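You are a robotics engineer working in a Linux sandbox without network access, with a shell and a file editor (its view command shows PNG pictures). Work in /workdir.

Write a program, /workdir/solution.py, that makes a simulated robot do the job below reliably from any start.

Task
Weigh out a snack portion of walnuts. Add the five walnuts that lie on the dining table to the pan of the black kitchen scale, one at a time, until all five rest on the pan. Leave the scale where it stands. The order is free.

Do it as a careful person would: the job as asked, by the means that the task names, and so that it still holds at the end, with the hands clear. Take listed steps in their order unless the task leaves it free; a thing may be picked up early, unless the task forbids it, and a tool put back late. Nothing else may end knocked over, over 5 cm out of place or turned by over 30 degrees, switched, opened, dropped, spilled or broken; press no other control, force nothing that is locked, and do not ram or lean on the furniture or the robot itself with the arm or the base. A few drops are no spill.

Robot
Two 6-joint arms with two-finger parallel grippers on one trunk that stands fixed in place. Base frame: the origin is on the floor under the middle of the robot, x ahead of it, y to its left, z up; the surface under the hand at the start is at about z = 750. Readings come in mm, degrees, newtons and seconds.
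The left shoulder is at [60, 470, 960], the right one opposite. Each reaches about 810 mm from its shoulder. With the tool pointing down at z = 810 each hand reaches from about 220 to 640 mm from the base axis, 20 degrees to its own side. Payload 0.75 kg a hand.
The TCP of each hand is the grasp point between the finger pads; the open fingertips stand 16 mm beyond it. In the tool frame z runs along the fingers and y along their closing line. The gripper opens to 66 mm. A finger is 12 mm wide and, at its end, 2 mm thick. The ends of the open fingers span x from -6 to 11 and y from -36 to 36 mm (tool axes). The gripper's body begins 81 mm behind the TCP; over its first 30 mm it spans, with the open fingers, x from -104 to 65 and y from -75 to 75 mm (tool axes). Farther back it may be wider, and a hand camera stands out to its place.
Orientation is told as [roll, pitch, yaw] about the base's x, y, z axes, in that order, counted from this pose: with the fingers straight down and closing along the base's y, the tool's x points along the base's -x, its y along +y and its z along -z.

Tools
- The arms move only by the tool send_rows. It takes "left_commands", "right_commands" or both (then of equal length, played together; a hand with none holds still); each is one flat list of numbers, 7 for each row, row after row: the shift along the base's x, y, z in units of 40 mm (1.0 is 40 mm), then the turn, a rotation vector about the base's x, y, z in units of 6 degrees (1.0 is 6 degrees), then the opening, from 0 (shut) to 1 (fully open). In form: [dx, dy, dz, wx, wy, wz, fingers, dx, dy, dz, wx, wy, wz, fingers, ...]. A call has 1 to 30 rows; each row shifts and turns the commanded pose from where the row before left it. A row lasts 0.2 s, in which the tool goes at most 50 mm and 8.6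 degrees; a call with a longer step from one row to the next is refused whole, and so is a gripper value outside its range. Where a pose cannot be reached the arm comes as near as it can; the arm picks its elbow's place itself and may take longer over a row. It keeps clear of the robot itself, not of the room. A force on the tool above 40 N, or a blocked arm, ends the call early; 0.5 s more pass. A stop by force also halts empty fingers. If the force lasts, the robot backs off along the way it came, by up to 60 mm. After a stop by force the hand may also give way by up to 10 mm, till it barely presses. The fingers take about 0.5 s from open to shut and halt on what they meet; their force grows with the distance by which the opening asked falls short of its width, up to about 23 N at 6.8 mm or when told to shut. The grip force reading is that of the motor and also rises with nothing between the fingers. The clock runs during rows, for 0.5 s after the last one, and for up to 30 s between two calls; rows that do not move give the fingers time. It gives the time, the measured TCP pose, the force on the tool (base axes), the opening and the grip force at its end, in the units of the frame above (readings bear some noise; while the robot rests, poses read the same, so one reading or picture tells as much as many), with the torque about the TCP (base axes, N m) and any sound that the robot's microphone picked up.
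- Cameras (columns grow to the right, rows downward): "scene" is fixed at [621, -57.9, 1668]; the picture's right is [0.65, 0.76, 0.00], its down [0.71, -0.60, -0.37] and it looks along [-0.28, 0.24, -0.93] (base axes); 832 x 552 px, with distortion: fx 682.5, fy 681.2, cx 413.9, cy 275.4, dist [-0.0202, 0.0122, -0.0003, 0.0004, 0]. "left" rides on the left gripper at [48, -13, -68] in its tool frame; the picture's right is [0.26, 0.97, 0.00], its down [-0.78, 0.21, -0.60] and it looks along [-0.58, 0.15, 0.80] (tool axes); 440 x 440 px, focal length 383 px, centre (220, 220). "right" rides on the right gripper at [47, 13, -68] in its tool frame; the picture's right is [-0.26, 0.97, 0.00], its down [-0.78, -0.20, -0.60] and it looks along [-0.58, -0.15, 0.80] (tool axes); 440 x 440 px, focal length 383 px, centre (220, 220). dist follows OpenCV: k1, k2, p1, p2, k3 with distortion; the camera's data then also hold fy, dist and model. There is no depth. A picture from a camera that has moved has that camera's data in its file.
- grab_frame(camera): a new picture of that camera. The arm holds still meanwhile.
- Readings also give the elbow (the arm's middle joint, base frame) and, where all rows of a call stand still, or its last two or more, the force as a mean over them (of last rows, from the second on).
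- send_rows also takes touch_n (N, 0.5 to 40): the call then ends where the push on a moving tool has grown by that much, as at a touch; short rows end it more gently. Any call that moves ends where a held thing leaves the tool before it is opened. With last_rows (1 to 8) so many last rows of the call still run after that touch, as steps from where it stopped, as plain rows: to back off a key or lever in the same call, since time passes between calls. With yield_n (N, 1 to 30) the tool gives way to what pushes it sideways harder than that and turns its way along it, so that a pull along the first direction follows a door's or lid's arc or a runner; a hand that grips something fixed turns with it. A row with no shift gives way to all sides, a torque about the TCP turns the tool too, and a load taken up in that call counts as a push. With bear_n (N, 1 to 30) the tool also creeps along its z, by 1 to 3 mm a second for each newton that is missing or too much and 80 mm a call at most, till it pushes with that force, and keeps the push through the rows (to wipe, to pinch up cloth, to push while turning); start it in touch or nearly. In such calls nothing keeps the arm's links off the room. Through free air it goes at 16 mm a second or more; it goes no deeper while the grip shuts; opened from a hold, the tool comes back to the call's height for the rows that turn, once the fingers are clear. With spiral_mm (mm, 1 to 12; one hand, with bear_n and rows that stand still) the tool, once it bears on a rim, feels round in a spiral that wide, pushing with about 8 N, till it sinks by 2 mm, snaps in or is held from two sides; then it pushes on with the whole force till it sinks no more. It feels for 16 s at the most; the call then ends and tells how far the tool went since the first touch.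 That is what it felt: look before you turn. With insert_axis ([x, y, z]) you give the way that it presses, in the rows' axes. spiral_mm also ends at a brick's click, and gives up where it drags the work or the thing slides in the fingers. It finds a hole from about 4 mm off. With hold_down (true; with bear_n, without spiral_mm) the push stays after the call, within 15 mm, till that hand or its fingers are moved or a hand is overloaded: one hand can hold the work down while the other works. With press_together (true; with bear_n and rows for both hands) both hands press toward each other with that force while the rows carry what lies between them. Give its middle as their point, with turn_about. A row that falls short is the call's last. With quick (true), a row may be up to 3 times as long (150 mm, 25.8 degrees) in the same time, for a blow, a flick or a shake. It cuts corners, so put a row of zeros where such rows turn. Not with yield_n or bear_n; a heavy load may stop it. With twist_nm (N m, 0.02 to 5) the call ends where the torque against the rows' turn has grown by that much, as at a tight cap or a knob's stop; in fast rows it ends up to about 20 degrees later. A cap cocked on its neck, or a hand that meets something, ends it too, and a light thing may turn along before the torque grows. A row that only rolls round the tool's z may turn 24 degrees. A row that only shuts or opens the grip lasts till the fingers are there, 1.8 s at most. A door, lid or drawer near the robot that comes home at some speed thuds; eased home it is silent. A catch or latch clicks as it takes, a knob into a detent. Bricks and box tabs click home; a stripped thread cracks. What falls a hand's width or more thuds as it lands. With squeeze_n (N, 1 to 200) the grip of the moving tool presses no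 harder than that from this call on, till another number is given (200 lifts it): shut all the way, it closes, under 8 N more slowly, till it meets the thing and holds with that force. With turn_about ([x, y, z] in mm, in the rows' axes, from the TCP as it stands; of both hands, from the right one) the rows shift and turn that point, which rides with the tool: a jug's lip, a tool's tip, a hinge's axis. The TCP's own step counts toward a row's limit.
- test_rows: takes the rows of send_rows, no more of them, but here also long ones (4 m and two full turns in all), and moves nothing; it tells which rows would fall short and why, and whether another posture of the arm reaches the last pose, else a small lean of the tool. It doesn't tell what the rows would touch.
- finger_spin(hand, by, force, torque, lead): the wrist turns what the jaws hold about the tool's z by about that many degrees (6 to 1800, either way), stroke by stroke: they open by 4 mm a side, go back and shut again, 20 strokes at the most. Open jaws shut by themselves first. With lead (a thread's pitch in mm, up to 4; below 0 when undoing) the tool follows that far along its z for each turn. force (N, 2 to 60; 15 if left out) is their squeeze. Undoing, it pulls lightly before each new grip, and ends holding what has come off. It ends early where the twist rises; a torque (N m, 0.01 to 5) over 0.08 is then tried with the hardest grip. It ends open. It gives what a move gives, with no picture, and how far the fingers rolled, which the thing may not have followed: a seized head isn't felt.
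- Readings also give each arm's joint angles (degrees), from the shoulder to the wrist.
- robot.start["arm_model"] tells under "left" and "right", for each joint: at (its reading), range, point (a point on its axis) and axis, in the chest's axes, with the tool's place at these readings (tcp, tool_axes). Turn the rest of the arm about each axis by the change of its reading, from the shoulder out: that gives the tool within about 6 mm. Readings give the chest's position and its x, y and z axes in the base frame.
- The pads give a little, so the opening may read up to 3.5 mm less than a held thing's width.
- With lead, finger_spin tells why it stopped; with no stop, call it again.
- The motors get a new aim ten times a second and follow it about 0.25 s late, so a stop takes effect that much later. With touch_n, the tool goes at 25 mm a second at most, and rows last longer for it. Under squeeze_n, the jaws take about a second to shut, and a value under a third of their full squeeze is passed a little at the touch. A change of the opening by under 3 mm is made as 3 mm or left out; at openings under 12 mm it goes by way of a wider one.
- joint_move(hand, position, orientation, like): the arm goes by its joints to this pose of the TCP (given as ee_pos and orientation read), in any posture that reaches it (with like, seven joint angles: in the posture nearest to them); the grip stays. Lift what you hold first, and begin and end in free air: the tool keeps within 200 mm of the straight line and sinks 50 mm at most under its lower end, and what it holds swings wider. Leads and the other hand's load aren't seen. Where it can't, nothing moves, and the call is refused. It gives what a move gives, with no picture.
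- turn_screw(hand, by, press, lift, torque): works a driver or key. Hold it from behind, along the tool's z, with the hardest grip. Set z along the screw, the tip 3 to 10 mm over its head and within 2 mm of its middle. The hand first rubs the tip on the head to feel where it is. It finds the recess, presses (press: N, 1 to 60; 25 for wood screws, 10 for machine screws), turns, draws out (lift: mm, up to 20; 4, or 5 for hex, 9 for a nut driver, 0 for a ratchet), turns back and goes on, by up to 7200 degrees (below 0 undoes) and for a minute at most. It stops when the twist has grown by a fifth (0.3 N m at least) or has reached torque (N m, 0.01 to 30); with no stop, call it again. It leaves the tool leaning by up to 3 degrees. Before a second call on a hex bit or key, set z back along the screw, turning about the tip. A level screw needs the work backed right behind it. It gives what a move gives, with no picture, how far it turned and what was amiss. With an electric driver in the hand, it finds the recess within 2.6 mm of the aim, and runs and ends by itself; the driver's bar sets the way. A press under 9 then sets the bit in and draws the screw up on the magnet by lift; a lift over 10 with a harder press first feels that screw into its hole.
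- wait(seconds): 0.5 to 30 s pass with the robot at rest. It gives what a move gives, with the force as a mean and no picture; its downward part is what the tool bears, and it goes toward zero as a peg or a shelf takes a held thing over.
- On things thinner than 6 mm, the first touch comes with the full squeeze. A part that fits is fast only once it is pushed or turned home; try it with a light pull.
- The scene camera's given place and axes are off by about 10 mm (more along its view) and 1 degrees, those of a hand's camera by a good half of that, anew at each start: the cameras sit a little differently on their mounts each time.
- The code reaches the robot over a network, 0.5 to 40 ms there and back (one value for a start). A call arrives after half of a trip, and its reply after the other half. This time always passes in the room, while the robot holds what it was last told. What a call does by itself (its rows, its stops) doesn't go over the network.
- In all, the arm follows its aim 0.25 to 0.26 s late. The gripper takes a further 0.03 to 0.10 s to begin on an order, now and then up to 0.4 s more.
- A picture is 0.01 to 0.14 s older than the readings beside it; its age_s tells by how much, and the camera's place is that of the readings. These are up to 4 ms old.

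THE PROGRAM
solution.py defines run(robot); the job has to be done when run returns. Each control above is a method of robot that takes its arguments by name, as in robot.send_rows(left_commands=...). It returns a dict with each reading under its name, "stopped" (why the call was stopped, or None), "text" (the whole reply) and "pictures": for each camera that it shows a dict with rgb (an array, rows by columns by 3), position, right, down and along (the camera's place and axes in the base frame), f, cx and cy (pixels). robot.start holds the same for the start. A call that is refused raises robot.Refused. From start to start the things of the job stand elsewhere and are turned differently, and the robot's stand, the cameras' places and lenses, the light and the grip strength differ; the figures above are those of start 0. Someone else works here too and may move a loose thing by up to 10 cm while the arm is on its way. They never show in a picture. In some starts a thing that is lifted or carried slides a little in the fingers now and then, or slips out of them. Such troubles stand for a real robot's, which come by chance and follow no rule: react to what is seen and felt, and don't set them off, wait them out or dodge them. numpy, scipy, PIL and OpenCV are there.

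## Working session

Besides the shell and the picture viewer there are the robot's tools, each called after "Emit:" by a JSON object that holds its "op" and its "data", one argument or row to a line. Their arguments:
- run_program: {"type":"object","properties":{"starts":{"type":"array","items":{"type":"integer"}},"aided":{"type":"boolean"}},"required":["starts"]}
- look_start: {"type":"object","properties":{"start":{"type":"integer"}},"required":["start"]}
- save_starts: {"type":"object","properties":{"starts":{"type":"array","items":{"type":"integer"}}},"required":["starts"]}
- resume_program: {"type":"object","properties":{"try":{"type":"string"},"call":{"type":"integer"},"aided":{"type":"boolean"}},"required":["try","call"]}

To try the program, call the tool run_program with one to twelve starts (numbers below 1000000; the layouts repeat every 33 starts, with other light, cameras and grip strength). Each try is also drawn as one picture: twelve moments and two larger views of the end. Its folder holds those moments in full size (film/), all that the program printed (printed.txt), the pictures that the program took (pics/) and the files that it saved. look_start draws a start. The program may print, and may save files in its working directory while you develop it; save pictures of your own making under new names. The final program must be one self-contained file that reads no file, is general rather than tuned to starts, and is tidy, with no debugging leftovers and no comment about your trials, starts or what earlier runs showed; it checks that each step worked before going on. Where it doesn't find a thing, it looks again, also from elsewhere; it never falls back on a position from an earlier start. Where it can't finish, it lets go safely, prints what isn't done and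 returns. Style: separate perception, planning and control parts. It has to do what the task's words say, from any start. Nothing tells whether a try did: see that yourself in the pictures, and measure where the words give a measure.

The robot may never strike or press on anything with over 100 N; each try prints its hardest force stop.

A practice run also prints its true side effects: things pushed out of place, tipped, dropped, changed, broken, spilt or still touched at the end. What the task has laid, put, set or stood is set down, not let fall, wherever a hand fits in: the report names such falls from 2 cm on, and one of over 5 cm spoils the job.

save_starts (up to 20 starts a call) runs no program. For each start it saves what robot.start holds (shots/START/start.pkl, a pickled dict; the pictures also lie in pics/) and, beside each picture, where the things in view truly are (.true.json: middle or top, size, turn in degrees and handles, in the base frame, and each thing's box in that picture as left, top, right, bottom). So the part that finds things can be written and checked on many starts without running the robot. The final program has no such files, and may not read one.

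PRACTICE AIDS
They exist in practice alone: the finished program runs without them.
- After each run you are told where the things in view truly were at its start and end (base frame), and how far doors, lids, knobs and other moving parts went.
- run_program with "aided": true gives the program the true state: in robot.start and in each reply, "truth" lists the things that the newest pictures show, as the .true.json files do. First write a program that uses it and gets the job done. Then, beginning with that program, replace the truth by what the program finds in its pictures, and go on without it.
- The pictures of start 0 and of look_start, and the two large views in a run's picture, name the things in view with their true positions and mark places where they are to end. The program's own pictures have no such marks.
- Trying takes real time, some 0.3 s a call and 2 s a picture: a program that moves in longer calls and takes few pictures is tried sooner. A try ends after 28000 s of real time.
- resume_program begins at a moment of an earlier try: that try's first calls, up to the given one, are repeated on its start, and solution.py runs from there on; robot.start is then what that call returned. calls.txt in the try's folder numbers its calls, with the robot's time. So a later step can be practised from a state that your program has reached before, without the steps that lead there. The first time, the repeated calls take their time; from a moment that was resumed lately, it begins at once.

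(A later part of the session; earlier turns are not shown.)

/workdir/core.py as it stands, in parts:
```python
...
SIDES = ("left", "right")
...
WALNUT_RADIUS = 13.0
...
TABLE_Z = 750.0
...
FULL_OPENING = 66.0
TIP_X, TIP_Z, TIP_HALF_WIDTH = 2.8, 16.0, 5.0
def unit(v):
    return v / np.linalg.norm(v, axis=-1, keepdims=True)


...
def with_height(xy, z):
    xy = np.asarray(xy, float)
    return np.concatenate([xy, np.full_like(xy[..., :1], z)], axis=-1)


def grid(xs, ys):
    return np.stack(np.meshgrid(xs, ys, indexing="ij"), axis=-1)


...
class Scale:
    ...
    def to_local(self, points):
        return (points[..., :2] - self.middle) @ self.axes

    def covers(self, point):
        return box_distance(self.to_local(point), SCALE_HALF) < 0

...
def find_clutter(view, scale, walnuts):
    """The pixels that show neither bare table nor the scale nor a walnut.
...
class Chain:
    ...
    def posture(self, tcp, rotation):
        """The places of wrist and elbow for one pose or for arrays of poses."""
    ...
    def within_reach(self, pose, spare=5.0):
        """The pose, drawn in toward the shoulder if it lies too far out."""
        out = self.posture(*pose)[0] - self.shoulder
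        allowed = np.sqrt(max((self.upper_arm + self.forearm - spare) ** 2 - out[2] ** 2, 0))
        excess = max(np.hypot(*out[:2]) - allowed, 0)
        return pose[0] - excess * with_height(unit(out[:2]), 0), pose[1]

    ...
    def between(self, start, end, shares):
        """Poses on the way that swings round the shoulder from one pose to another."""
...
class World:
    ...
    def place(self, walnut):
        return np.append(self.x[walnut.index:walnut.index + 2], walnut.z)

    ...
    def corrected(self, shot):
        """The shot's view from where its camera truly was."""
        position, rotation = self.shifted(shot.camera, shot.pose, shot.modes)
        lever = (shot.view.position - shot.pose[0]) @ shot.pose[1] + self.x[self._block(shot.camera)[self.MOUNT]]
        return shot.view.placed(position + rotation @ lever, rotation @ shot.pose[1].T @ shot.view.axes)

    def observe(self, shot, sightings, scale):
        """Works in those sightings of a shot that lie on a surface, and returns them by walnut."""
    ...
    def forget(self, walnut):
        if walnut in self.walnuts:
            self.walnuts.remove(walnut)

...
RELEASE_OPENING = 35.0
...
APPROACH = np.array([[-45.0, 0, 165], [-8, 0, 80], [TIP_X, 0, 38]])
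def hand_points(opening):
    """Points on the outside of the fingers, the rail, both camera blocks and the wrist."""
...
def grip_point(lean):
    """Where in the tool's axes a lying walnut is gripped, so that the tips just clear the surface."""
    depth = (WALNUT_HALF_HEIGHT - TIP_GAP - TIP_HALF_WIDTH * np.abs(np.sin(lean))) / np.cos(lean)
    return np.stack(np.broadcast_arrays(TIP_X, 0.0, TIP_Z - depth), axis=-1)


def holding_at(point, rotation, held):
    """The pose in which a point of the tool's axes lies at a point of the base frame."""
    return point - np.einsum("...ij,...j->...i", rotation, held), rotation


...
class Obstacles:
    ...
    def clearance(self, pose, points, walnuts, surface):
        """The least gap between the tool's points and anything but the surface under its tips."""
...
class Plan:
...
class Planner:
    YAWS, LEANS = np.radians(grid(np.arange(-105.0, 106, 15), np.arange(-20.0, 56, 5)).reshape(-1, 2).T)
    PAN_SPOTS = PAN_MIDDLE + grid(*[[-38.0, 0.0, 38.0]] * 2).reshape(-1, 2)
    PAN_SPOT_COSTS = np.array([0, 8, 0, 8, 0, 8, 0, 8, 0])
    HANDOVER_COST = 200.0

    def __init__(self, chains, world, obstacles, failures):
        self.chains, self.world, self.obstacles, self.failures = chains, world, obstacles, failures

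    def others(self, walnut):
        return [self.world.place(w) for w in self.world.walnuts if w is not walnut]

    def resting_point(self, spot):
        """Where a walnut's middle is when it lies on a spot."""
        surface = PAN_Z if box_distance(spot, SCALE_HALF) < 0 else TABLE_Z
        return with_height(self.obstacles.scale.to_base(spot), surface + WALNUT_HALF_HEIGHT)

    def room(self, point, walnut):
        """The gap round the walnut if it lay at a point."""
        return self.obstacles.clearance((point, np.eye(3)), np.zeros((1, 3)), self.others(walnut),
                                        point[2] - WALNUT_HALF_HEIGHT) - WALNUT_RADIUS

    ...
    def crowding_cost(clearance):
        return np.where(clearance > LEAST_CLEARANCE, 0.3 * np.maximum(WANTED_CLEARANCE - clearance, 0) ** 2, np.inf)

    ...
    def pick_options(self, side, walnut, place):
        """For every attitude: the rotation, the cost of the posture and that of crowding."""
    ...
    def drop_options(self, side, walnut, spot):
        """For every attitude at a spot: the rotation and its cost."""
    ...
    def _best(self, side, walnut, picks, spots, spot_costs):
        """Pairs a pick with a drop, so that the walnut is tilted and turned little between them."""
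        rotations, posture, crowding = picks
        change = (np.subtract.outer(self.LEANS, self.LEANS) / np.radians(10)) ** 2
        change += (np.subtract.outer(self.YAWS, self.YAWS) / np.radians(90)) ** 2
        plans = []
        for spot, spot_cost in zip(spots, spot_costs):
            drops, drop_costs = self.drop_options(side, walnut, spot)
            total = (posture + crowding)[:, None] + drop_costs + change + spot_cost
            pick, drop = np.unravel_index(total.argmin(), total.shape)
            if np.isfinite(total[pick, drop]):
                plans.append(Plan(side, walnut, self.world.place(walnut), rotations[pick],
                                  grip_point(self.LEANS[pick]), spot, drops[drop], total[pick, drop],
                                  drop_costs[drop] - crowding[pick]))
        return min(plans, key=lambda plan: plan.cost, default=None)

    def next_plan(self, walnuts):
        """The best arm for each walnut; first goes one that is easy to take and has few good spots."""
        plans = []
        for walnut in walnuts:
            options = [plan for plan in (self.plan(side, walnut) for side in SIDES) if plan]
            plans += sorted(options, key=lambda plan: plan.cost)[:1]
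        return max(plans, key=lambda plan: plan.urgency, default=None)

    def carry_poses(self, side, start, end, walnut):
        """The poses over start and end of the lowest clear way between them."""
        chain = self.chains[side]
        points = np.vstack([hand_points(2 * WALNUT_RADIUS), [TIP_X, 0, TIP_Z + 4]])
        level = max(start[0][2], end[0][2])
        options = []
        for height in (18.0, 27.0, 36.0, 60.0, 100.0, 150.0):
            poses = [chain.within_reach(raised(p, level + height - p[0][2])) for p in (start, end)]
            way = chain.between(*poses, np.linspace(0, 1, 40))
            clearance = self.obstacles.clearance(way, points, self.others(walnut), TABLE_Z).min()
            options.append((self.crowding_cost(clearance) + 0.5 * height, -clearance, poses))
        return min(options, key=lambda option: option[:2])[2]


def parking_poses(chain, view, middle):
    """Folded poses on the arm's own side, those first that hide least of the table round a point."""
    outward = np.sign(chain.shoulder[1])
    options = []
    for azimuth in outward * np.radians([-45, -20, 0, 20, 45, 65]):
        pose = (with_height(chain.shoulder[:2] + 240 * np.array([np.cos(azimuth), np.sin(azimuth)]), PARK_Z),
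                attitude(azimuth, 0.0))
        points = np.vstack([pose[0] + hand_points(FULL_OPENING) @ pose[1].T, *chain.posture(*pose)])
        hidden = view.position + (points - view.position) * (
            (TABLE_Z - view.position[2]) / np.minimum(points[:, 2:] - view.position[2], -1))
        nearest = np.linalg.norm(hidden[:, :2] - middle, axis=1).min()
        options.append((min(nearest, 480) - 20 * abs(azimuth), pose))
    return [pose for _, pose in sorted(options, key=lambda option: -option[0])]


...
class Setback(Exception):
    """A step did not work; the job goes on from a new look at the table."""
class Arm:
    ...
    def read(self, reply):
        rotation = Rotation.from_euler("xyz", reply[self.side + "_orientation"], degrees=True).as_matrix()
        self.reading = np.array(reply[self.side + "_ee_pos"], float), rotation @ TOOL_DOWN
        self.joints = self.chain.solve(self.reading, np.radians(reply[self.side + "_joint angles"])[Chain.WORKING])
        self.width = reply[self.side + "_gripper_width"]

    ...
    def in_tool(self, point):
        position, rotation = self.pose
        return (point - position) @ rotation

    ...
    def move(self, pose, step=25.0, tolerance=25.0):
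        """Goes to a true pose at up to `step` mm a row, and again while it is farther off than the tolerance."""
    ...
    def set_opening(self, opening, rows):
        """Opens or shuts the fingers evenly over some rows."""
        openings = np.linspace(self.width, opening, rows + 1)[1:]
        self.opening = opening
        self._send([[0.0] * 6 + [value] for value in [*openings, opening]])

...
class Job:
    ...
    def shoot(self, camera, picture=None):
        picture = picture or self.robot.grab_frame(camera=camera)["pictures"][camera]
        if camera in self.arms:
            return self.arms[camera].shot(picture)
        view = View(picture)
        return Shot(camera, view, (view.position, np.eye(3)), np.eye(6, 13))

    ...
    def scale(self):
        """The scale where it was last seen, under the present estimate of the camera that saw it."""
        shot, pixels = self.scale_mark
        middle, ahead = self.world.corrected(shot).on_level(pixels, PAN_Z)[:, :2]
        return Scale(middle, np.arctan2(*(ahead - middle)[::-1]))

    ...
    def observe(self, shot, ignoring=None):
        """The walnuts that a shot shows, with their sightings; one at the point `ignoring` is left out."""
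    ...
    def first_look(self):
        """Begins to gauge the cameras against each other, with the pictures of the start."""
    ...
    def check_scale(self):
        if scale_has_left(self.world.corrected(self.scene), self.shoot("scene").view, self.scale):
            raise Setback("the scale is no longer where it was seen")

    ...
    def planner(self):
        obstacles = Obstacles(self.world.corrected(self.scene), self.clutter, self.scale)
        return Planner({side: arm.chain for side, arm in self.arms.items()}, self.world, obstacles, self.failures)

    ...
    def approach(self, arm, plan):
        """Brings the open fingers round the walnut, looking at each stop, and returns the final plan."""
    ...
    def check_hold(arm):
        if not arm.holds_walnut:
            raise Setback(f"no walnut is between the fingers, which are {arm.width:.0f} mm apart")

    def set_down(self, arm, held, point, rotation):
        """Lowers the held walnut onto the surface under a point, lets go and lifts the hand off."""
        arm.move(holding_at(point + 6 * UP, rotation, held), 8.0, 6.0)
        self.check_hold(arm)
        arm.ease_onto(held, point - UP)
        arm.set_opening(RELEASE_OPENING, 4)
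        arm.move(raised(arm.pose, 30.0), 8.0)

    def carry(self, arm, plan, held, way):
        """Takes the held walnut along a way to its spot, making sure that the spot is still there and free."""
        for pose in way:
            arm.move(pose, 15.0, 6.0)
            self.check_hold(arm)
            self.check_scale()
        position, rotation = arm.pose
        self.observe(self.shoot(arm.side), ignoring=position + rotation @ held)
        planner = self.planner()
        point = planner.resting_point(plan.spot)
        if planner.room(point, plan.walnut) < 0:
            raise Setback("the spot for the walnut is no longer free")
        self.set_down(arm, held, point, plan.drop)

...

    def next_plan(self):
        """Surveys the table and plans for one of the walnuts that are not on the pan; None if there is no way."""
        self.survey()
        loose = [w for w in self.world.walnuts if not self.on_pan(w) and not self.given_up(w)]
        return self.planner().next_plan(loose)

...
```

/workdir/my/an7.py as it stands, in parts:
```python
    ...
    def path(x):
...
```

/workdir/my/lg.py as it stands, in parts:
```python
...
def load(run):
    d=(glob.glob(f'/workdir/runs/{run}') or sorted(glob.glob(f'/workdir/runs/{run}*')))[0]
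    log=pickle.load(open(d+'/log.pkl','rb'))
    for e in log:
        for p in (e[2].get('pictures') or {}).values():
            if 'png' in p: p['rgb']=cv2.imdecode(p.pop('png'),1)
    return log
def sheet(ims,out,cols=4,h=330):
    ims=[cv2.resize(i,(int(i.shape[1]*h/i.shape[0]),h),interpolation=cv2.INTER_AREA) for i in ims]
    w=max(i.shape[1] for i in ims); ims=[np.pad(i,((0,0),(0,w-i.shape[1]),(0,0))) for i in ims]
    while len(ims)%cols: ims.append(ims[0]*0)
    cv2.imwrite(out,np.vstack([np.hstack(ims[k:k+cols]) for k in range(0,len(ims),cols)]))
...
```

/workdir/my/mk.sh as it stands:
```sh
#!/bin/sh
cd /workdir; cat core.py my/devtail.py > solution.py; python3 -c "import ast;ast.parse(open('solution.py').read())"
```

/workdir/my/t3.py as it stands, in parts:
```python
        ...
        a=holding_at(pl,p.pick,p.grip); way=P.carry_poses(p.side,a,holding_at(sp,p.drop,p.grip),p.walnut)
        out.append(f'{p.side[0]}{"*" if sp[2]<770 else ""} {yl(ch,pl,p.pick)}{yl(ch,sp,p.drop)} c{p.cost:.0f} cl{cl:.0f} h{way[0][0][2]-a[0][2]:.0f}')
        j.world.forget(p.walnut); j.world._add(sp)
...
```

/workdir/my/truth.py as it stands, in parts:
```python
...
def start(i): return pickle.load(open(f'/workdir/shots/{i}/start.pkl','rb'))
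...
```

```bash
cd /workdir; python3 - <<'E'
import sys; sys.path.insert(0,'my')
from lg import *
log=load('006_start9'); ims=[]
for i,(n,k,r,w) in enumerate(log):
    if 36<=i<=60:
        if n=='send_rows': print(i,w.split('>',2)[-1][-40:],r['right_ee_pos'],r['right_orientation'],r['right_joint angles'],r['right_ft_force'],r['right_gripper_width'])
        elif k['camera']=='right': ims.append(r['pictures']['right']['rgb'][:,:,::-1].copy())
sheet(ims,'my/a.png',3,400)
E
```

```text
36 approach:1052>travel:1033>move:893 [448.6, -32.1, 980.1] [-2.5, -45.8, -3.2] [61.5, 35.2, 0.0, 64.7, -46.1, 67.6, 79.3] [-10.0, -20.7, -3.0] 65.5
37 approach:1052>travel:1034>move:893 [448.2, -29.5, 847.8] [-2.5, -46.0, -2.8] [61.7, 45.0, 0.0, 73.6, -54.3, 55.3, 95.6] [2.3, 3.7, 4.7] 65.5
39 approach:1060>move:893 [535.8, -43.0, 811.3] [-3.8, -46.0, -1.8] [53.2, 56.6, 0.0, 58.2, -52.5, 52.0, 85.5] [-15.5, -18.8, 5.7] 65.5
41 approach:1066>move:893 [571.8, -49.0, 789.4] [-3.9, -46.2, -1.9] [50.0, 63.6, 0.0, 48.4, -50.9, 51.6, 80.7] [-11.3, -12.6, 6.2] 45.5
43 approach:1066>move:893 [588.4, -49.1, 773.0] [-3.4, -45.9, -2.0] [48.6, 68.7, 0.0, 41.0, -48.9, 51.7, 77.2] [-20.3, -22.9, 6.6] 45.5
45 approach:1068>move:893 [592.7, -50.3, 770.5] [-3.3, -46.0, -2.2] [48.3, 69.8, 0.0, 39.5, -48.7, 51.9, 76.7] [-20.7, -23.2, 7.2] 45.5
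46 set_opening:904 [593.2, -50.7, 770.3] [-3.3, -46.1, -2.3] [48.2, 69.8, 0.0, 39.4, -48.7, 51.9, 76.7] [-17.7, -21.3, 7.4] 29.0
47 set_opening:904 [593.7, -50.1, 771.1] [-3.5, -45.9, -2.1] [48.2, 70.2, 0.0, 38.4, -48.1, 52.3, 75.8] [-21.2, -24.6, 6.9] 24.2
48 move:893 [592.8, -52.6, 795.2] [-4.4, -45.4, -1.5] [48.1, 67.0, 0.0, 40.0, -46.8, 54.0, 73.6] [21.4, 24.7, -10.4] 24.2
49 move:893 [592.3, -51.2, 803.4] [-3.7, -45.6, -2.1] [48.2, 66.1, 0.0, 40.2, -46.6, 54.3, 73.5] [-1.4, -2.9, -7.6] 24.2
50 move:893 [558.2, 60.8, 818.1] [-3.6, -45.2, 66.7] [43.3, 66.6, 0.0, 36.1, 22.4, 35.7, -35.3] [-17.3, -14.1, 4.1] 24.2
51 move:893 [554.8, 57.4, 800.4] [-4.1, -43.9, 67.6] [43.4, 67.5, 0.0, 37.2, 22.5, 34.9, -36.4] [-3.2, -3.6, 4.1] 24.2
53 move:893 [556.1, 59.9, 790.0] [-3.3, -44.0, 66.3] [43.5, 69.6, 0.0, 34.9, 22.2, 35.0, -35.2] [-21.5, -20.7, 7.1] 24.2
54 move:893 [555.2, 58.8, 783.2] [-3.7, -44.2, 66.9] [43.4, 69.7, 0.0, 36.1, 23.1, 33.5, -36.6] [-25.4, -21.5, 8.0] 24.2
55 set_opening:904 [555.4, 58.9, 781.5] [-4.3, -44.3, 67.4] [43.5, 69.8, 0.0, 36.3, 23.1, 33.0, -37.0] [-8.5, -5.6, 4.5] 35.0
56 move:893 [553.8, 56.2, 800.0] [-3.5, -43.0, 66.5] [43.5, 67.4, 0.0, 36.9, 21.1, 35.8, -34.4] [13.0, 11.5, -9.6] 35.0
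57 move:893 [528.7, 8.9, 829.7] [-3.7, -44.3, 67.2] [41.4, 50.3, 0.0, 66.1, 35.0, 25.2, -51.1] [19.9, 17.3, -7.6] 66.0
59 travel:1030>move:893 [530.8, 8.6, 976.1] [-4.3, -44.4, 67.2] [41.4, 40.3, 0.0, 55.8, 20.2, 42.9, -33.8] [-2.8, -2.0, -9.4] 66.0
60 travel:1034>move:893 [301.0, -475.7, 1084.0] [-1.6, -0.2, 1.9] [-0.1, -22.3, 0.0, 107.8, -1.6, 94.2, -2.1] [11.4, 0.4, 4.4] 66.0
```

View /workdir/my/a.png

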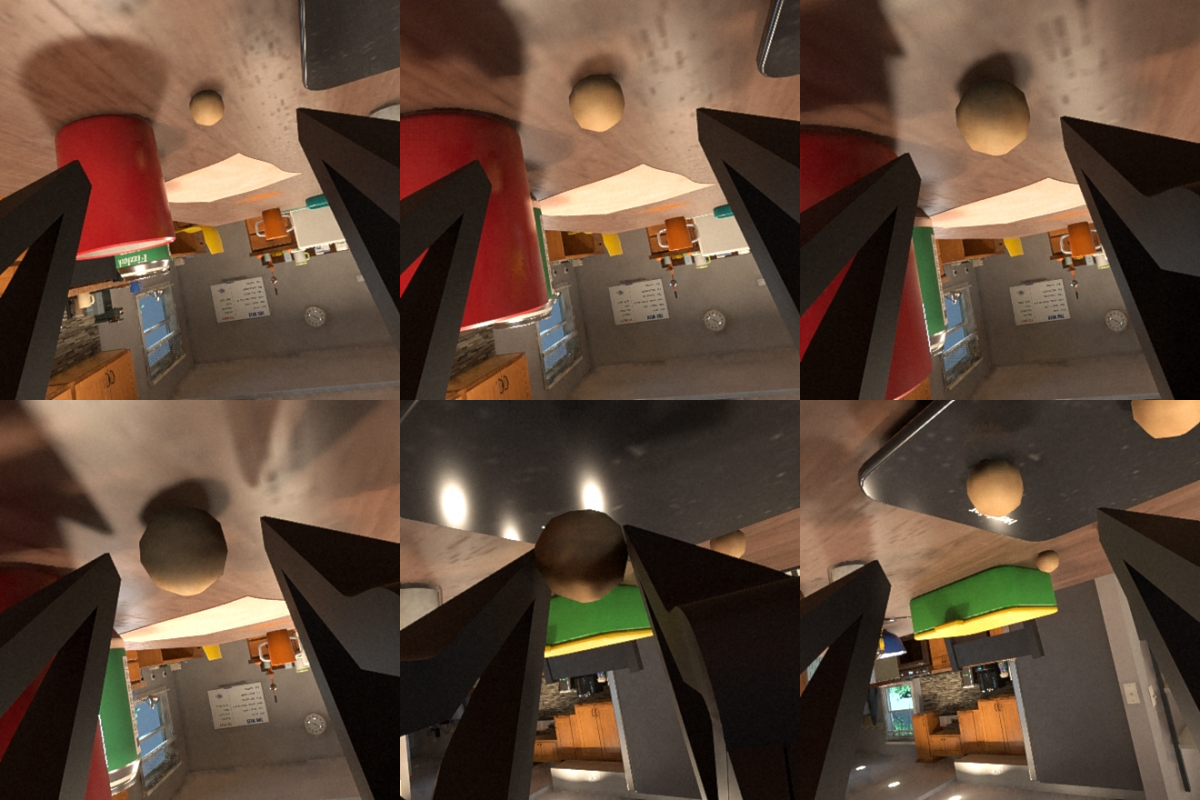

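View /workdir/runs/006_start9/film.png

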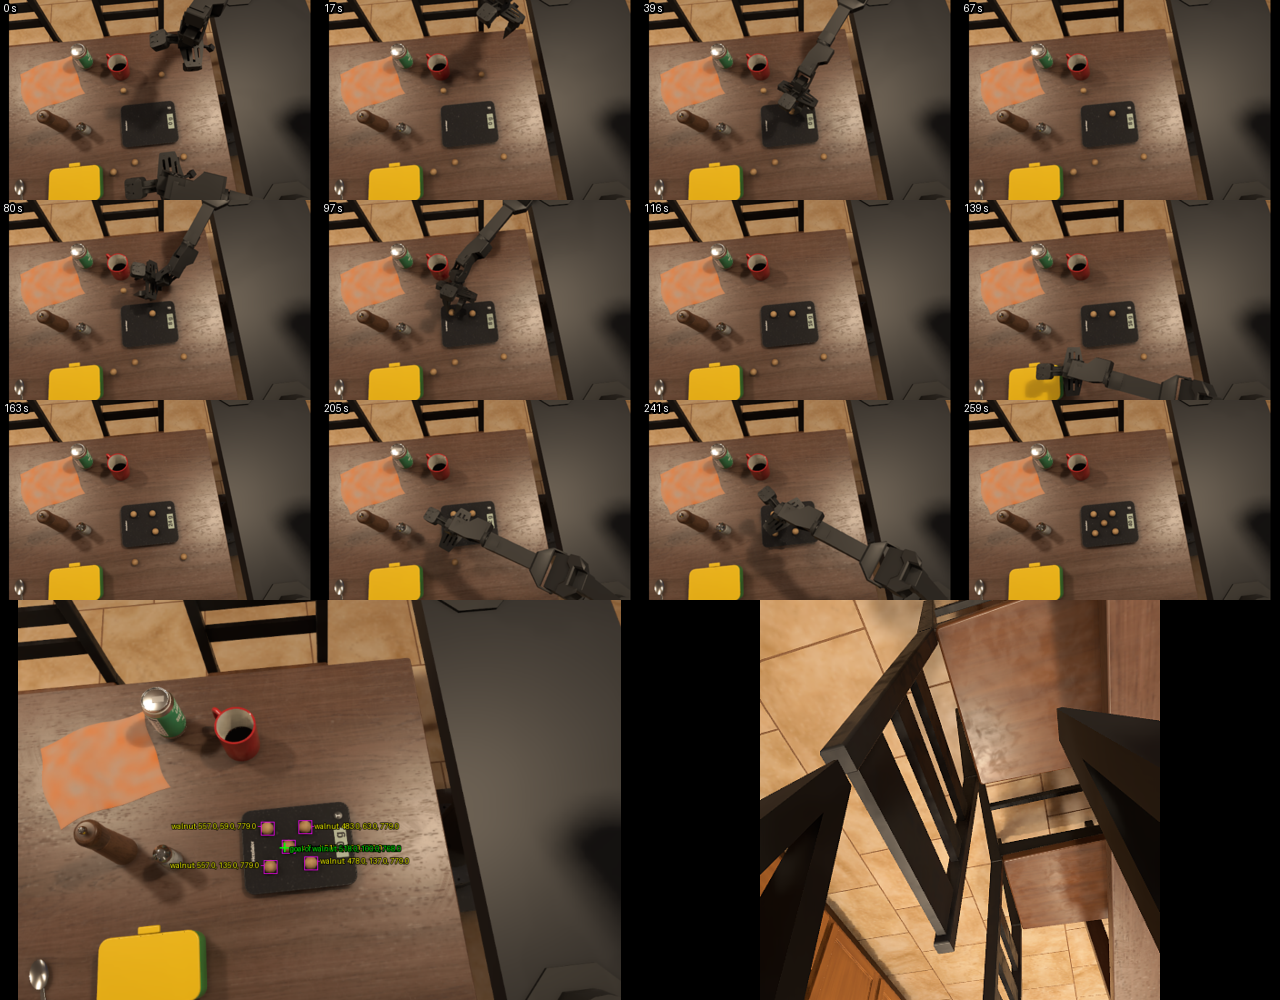

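```bash
cd /workdir; cat > my/t7.py <<'E'
import sys,time; sys.path.insert(0,'my'); sys.path.insert(0,'.')
from truth import *
from core import *
np.set_printoptions(precision=0,suppress=True,linewidth=200)
class R:
    def __init__(s,i): s.start=start(i)
Planner.YAWS,Planner.LEANS=np.radians(grid(np.arange(-105.0, 106, 5), np.arange(-20.0, 61, 2.5)).reshape(-1, 2).T)
for i in map(int,sys.argv[1:]):
    j=Job(R(i)); j.first_look()
    j.clutter=find_clutter(j.world.corrected(j.scene),j.scale,j.observe(j.scene).values())
    P=j.planner()
    for w in j.world.walnuts:
        pl=j.world.place(w); res=[]
        for side in SIDES:
            rot,po,cr=P.pick_options(side,w,pl); ch=P.chains[side]
            pose=holding_at(pl,rot,grip_point(P.LEANS)); wr,el=ch.posture(*pose)
            spare=606-np.linalg.norm(wr-ch.shoulder,axis=1); tr=np.degrees(ch.farthest_slant-np.arccos(unit(el-ch.shoulder)[:,2]))
            for k in np.argsort(po+cr)[:4]: res.append(((po+cr)[k],side[0],np.degrees(P.YAWS[k]),np.degrees(P.LEANS[k]),spare[k],tr[k],15-np.sqrt(cr[k]/.3)))
        res.sort()
        if res[0][0]>14:
            print(i,pl)
            for r in res[:4]: print('    c%.0f %s yaw %.0f lean %.1f spare %.0f travel %.1f clear %.0f'%r)
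E
python3 my/t7.py 9 15 31 32 27 19 23 2>&1 | grep -v -i warn
```

```text
9 [593. -49. 761.]
    c34 r yaw -40 lean 50.0 spare 35 travel 4.2 clear 11
    c37 r yaw -35 lean 50.0 spare 45 travel 6.7 clear 8
    c38 r yaw -40 lean 47.5 spare 32 travel 4.0 clear 10
    c42 r yaw -35 lean 52.5 spare 48 travel 6.7 clear 7
15 [610. -95. 761.]
    c25 r yaw -40 lean 42.5 spare 38 travel 6.9 clear 10
    c27 r yaw -35 lean 47.5 spare 54 travel 9.5 clear 9
    c28 r yaw -35 lean 50.0 spare 58 travel 9.5 clear 9
    c30 r yaw -40 lean 45.0 spare 41 travel 7.2 clear 9
31 [534. -30. 761.]
    c19 r yaw -30 lean 42.5 spare 73 travel 14.6 clear 11
    c20 r yaw -35 lean 32.5 spare 45 travel 11.0 clear 9
    c20 r yaw -30 lean 40.0 spare 68 travel 14.3 clear 10
    c21 r yaw -35 lean 35.0 spare 51 travel 11.8 clear 9
32 [660. 118. 761.]
    c25 l yaw -10 lean 35.0 spare 24 travel 4.7 clear 12
    c25 l yaw -5 lean 35.0 spare 26 travel 5.2 clear 11
    c27 l yaw 0 lean 35.0 spare 26 travel 5.3 clear 10
    c27 l yaw -15 lean 35.0 spare 22 travel 3.8 clear 14
```

```bash
cd /workdir; python3 - <<'E'
s=open('core.py').read()
s=s.replace('''    YAWS, LEANS = np.radians(grid(np.arange(-105.0, 106, 15), np.arange(-20.0, 56, 5)).reshape(-1, 2).T)
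''','''    YAWS, LEANS = np.radians(grid(np.r_[-105:-50:15, -50:51:5, 60:106:15], np.r_[-20:56:5]).reshape(-1, 2).T)
''')
a=s.index('    def carry_poses(')
b=s.index('def parking_poses(')
s=s[:a]+'''    def carry_poses(self, side, start, end, walnut):
        """The lowest clear way from over the start to over the end; it may change height at the scale's rim."""
        chain = self.chains[side]
        points = np.vstack([hand_points(2 * WALNUT_RADIUS), [TIP_X, 0, TIP_Z + 4]])
        positions, rotations = chain.between(start, end, np.linspace(0, 1, 40))
        levels = max(start[0][2], end[0][2]) + self.CARRY_HEIGHTS
        gaps = np.array([self.obstacles.clearance((with_height(positions[:, :2], z), rotations), points,
                                                  self.others(walnut), TABLE_Z) for z in levels])

        def level(part):
            return levels[np.argmin(np.minimum(self.crowding_cost(part.min(axis=1)), 1e3) + 0.5 * levels)]

        rim = np.argmax(self.obstacles.scale.covers(positions))
        first, second = level(gaps[:, :rim + 1]), level(gaps[:, rim:])
        corners = [(0, first), (rim, first), (rim, second), (-1, second)]
        if first == second or rim == 0:
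            corners = [(0, second), (-1, second)]
        return [chain.within_reach((with_height(positions[i, :2], z), rotations[i])) for i, z in corners]


'''+s[b:]
s=s.replace('''    HANDOVER_COST = 200.0
''','''    HANDOVER_COST = 200.0
    CARRY_HEIGHTS = np.array([18.0, 27.0, 36.0, 60.0, 100.0, 150.0])
''')
s=s.replace('''        plans = []
        for spot, spot_cost in zip(spots, spot_costs):
            drops, drop_costs = self.drop_options(side, walnut, spot)
            total = (posture + crowding)[:, None] + drop_costs + change + spot_cost
''','''        place, plans = self.world.place(walnut), []
        for spot, spot_cost in zip(spots, spot_costs):
            drops, drop_costs = self.drop_options(side, walnut, spot)
            distance = np.linalg.norm(self.resting_point(spot) - place)
            total = (posture + crowding)[:, None] + drop_costs + change + spot_cost + distance / 30
''')
s=s.replace('''                plans.append(Plan(side, walnut, self.world.place(walnut), rotations[pick],
                                  grip_point(self.LEANS[pick]), spot, drops[drop], total[pick, drop],
                                  drop_costs[drop] - crowding[pick]))
''','''                plans.append(Plan(side, walnut, place, rotations[pick], grip_point(self.LEANS[pick]), spot,
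                                  drops[drop], total[pick, drop], drop_costs[drop] - crowding[pick]))
''')
a=s.index('    def carry(self, arm, plan, held, way):')
b=s.index('    def next_plan(self):')
s=s[:a]+'''    def free_spot(self, arm, plan, held):
        """Looks at the spot from above it, and returns where the walnut is to lie."""
        position, rotation = arm.pose
        self.observe(self.shoot(arm.side), ignoring=position + rotation @ held)
        planner = self.planner()
        point = planner.resting_point(plan.spot)
        if planner.room(point, plan.walnut) < 0:
            raise Setback("the spot for the walnut is no longer free")
        return point

    def put_back(self, arm, plan, held, trail):
        """Returns a walnut that is still held along its trail; failing that, sets it down where the hand is."""
        if arm.holds_walnut:
            with suppress(Setback):
                for pose in reversed(trail):
                    arm.move(pose, 15.0)
                self.set_down(arm, held, plan.place, plan.pick)
        if arm.holds_walnut:
            position, rotation = arm.pose
            below = self.planner().resting_point(self.scale.to_local(position + rotation @ held))
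            with suppress(Setback):
                self.set_down(arm, held, below, rotation)
        if arm.holds_walnut:
            arm.set_opening(RELEASE_OPENING, 4)

    def transfer(self, plan):
        """Picks one walnut up, carries it low over the table and sets it down."""
        arm = self.arms[plan.side]
        plan = self.approach(arm, plan)
        planner = self.planner()
        held = arm.in_tool(plan.place) * [1, 0, 1]
        end = holding_at(planner.resting_point(plan.spot), plan.drop, held)
        way, trail = planner.carry_poses(arm.side, arm.pose, end, plan.walnut), []
        self.world.forget(plan.walnut)
        try:
            arm.set_opening(2 * WALNUT_RADIUS + 3, 2)
            arm.set_opening(0.0, 5)
            self.check_hold(arm)
            for pose in way:
                arm.move(pose, 15.0, 6.0)
                trail.append(pose)
                self.check_hold(arm)
                if len(trail) in (1, len(way)):
                    self.check_scale()
            point = self.free_spot(arm, plan, held)
            self.set_down(arm, held, point, plan.drop)
        except Setback:
            self.put_back(arm, plan, held, trail)
            raise
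        arm.opening = FULL_OPENING
        arm.move(holding_at(point, plan.drop, APPROACH[1]), 15.0)
        self.observe(self.shoot(arm.side))

'''+s[b:]
open('core.py','w').write(s)
t=open('my/t3.py').read()
t=t.replace("h{way[0][0][2]-a[0][2]:.0f}","h{way[0][0][2]-a[0][2]:.0f}/{way[-1][0][2]-a[0][2]:.0f}")
open('my/t3.py','w').write(t)
E
(python3 my/t3.py $(seq 0 16) > my/o1.txt 2>&1 & python3 my/t3.py $(seq 17 32) > my/o2.txt 2>&1; wait); cat my/o1.txt my/o2.txt; my/mk.sh
```

```text
0 l (0,30)(0,20) c17 cl19 h36/36 | l (0,20)(0,15) c12 cl40 h36/36 | l (20,20)(5,10) c10 cl15 h36/36 | l (0,0)(0,0) c5 cl43 h36/36 | l (0,0)(-5,0) c7 cl29 h36/54 7.5s
1 r (-10,25)(0,35) c20 cl13 h36/36 | l (0,25)(-5,15) c14 cl35 h36/54 | l (-20,5)(-5,5) c7 cl15 h36/36 | l (0,10)(-5,15) c7 cl31 h36/36 | l (0,5)(0,25) c19 cl47 h36/54 7.6s
2 r (-40,15)(0,20) c11 cl16 h36/36 | l (-5,30)(0,20) c16 cl19 h36/54 | l (-15,5)(0,5) c6 cl21 h36/36 | l (0,10)(-5,15) c9 cl45 h36/36 | l (-15,10)(0,30) c20 cl45 h36/54 8.6s
3 r (0,5)(0,20) c11 cl18 h36/36 | r (-60,25)(0,35) c26 cl15 h36/36 | l (-45,-20)(-10,0) c14 cl16 h37/37 | l (0,10)(0,15) c9 cl19 h36/36 | l (-40,5)(-5,15) c9 cl16 h36/54 7.8s
4 r (10,10)(0,20) c10 cl16 h36/36 | r (-10,20)(0,35) c20 cl16 h36/36 | l (0,0)(0,0) c6 cl16 h36/36 | l (0,10)(0,15) c7 cl25 h36/36 | l (0,10)(0,15) c9 cl19 h36/54 8.3s
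5 l (-5,25)(0,15) c11 cl16 h36/36 | l (0,20)(0,10) c12 cl40 h36/36 | l (0,0)(0,0) c5 cl33 h36/36 | l (0,0)(0,0) c5 cl20 h36/36 | l (0,0)(0,0) c6 cl38 h36/45 8.3s
6 r (0,10)(0,20) c9 cl18 h36/36 | r (-40,30)(0,35) c20 cl15 h36/36 | l (0,20)(0,10) c10 cl21 h36/36 | l (-15,10)(0,20) c13 cl41 h36/54 | l (-10,10)(-5,20) c10 cl15 h36/36 8.2s
7 r (-5,15)(0,25) c13 cl20 h36/36 | l (0,15)(0,10) c9 cl38 h36/54 | l (0,0)(-5,0) c4 cl16 h36/36 | l (0,0)(0,0) c5 cl48 h36/36 | l (5,0)(0,15) c15 cl15 h36/54 7.7s
8 r (0,10)(0,20) c11 cl45 h36/36 | r (0,20)(0,35) c20 cl16 h36/36 | l (-5,0)(0,5) c5 cl16 h36/36 | l (10,-10)(0,15) c17 cl15 h37/55 | l (-25,10)(-5,20) c8 cl15 h36/36 7.8s
9 r (0,15)(0,35) c21 cl18 h36/36 | r (-40,50)(5,45) c78 cl11 h36/36 | l (0,20)(0,15) c10 cl15 h36/36 | l (0,0)(0,0) c5 cl31 h36/36 | l (0,5)(-5,10) c6 cl23 h36/54 7.3s
10 r (25,25)(0,35) c17 cl16 h36/36 | l (0,25)(-5,15) c15 cl36 h36/45 | l (10,20)(-10,15) c11 cl14 h36/36 | l (0,0)(0,0) c5 cl23 h36/36 | l (0,10)(0,20) c14 cl45 h36/54 7.4s
11 r (-20,10)(0,15) c8 cl19 h36/36 | r (0,15)(0,30) c16 cl43 h36/36 | l (0,0)(0,0) c6 cl39 h36/36 | l (-40,10)(-5,10) c5 cl16 h36/36 | l (0,5)(0,10) c6 cl17 h36/54 7.9s
12 r (0,10)(0,20) c10 cl30 h36/36 | r (-20,20)(0,35) c23 cl40 h36/36 | l (0,5)(0,5) c5 cl36 h36/36 | l (10,10)(0,20) c10 cl15 h36/36 | l (0,10)(0,20) c10 cl18 h36/54 7.6s
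13 l (0,25)(0,20) c14 cl38 h36/36 | l (0,20)(0,30) c15 cl28 h36/36 | l (0,10)(0,30) c20 cl45 h36/54 | r (20,5)(0,10) c5 cl15 h36/36 | r (-10,15)(0,25) c16 cl11 h36/36 8.6s
14 r (-5,20)(0,30) c18 cl18 h36/36 | l (0,5)(0,5) c8 cl38 h36/36 | l (0,5)(0,10) c5 cl16 h36/36 | l (-15,5)(-5,10) c6 cl15 h36/54 | l (0,5)(0,20) c18 cl22 h36/54 8.8s
15 r (0,15)(0,25) c13 cl43 h36/36 | l (10,30)(0,25) c18 cl14 h36/36 | r (-35,50)(-10,40) c45 cl9 h37/37 | l (-10,5)(0,5) c5 cl16 h36/36 | l (0,10)(0,20) c10 cl27 h36/45 7.9s
16 r (0,15)(0,25) c12 cl43 h36/36 | r (-10,25)(-5,40) c24 cl15 h35/35 | l (0,10)(0,5) c7 cl24 h36/36 | l (0,10)(0,20) c9 cl18 h36/36 | l (0,10)(0,20) c12 cl45 h36/54 7.9s
17 l (0,25)(0,15) c12 cl21 h36/36 | l (0,20)(0,10) c11 cl40 h36/36 | l (-30,5)(-5,5) c4 cl14 h36/36 | l (0,0)(0,0) c7 cl19 h36/36 | l (-35,-20)(-5,0) c17 cl11 h37/55 7.5s
18 r (0,20)(0,30) c17 cl15 h36/36 | l (0,25)(0,15) c14 cl38 h36/54 | l (0,0)(0,0) c5 cl30 h36/36 | l (0,5)(-5,10) c7 cl47 h36/36 | l (0,0)(0,20) c19 cl18 h37/55 7.6s
19 r (5,30)(0,40) c29 cl16 h36/36 | l (0,25)(0,15) c17 cl38 h36/45 | l (0,10)(-5,20) c9 cl17 h36/36 | l (0,10)(-10,20) c12 cl45 h36/36 | l (75,25)(0,35) c32 cl15 h36/54 7.7s
20 r (30,10)(5,15) c6 cl16 h36/36 | r (20,15)(0,25) c15 cl16 h36/54 | l (-30,0)(-5,10) c11 cl18 h36/36 | l (-10,15)(0,25) c11 cl15 h36/36 | l (10,10)(0,35) c36 cl15 h36/54 7.8s
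21 l (0,5)(0,10) c7 cl47 h36/36 | l (0,25)(0,25) c16 cl29 h36/36 | l (0,10)(0,25) c17 cl45 h36/54 | r (20,10)(0,15) c6 cl15 h36/36 | r (0,15)(0,30) c16 cl43 h36/36 6.9s
22 r (5,-20)(0,-10) c16 cl15 h37/37 | r (35,0)(5,0) c4 cl15 h36/36 | r (5,0)(0,0) c3 cl16 h36/36 | r (0,0)(0,0) c5 cl40 h36/36 | r (0,0)(-5,0) c7 cl48 h36/45 13.1s
23 r (-50,25)(0,25) c17 cl19 h36/36 | l (0,30)(0,20) c17 cl34 h36/36 | l (-50,0)(-10,0) c4 cl15 h36/36 | l (0,0)(0,0) c6 cl16 h36/54 | l (30,15)(-5,10) c10 cl12 h36/36 7.5s
24 r (0,20)(0,25) c16 cl11 h36/36 | l (-10,10)(0,5) c6 cl15 h36/54 | l (0,0)(-5,0) c5 cl38 h36/36 | l (-35,0)(-5,0) c4 cl16 h36/36 | l (0,0)(0,15) c14 cl29 h36/54 7.7s
25 r (0,10)(0,20) c11 cl28 h36/36 | r (-15,20)(0,35) c21 cl18 h36/36 | l (0,5)(0,5) c7 cl47 h36/36 | l (0,10)(0,15) c9 cl43 h36/45 | l (0,10)(-5,20) c9 cl40 h36/36 7.4s
26 r (0,25)(0,40) c31 cl38 h35/35 | l (-35,25)(-5,15) c14 cl15 h36/54 | l (0,15)(-5,20) c11 cl42 h36/36 | l (0,10)(-10,20) c12 cl41 h36/36 | l (-60,20)(-5,35) c27 cl40 h36/54 7.5s
27 l (0,30)(0,20) c17 cl30 h36/36 | l (0,10)(0,5) c7 cl28 h36/36 | l (0,10)(-5,20) c11 cl38 h36/54 | l (0,10)(-10,20) c11 cl40 h36/36 | l (-5,35)(0,35) c33 cl12 h36/36 8.1s
28 r (0,15)(0,25) c11 cl19 h36/36 | l (0,10)(0,5) c7 cl18 h36/54 | l (0,0)(-5,0) c5 cl26 h36/36 | l (0,0)(0,0) c4 cl32 h36/36 | l (-35,5)(-5,15) c12 cl15 h36/54 8.0s
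29 l (0,25)(0,15) c11 cl20 h36/36 | r (-15,10)(0,35) c27 cl12 h36/36 | l (0,0)(0,0) c7 cl18 h36/36 | l (0,10)(0,15) c6 cl16 h36/36 | l (0,5)(0,10) c8 cl47 h36/54 8.1s
30 r (0,15)(0,25) c11 cl23 h36/36 | r (-20,20)(-10,40) c26 cl40 h35/35 | l (0,5)(0,5) c6 cl38 h36/36 | l (0,10)(0,20) c11 cl45 h36/36 | l (5,10)(0,20) c11 cl17 h36/54 8.5s
31 l (0,20)(0,20) c13 cl37 h36/36 | l (-40,0)(-5,5) c7 cl17 h36/36 | l (0,5)(-5,20) c15 cl47 h36/54 | l (-20,10)(-10,20) c16 cl45 h36/36 | l (-10,35)(0,35) c49 cl7 h36/36 8.3s
32 l (-15,-15)(0,20) c30 cl14 h37/37 | l (35,25)(5,40) c26 cl15 h35/35 | l (-10,35)(0,40) c44 cl12 h36/54 | r (0,10)(0,20) c10 cl45 h36/36 | r (-35,40)(10,40) c29 cl16 h36/36 7.1s
```

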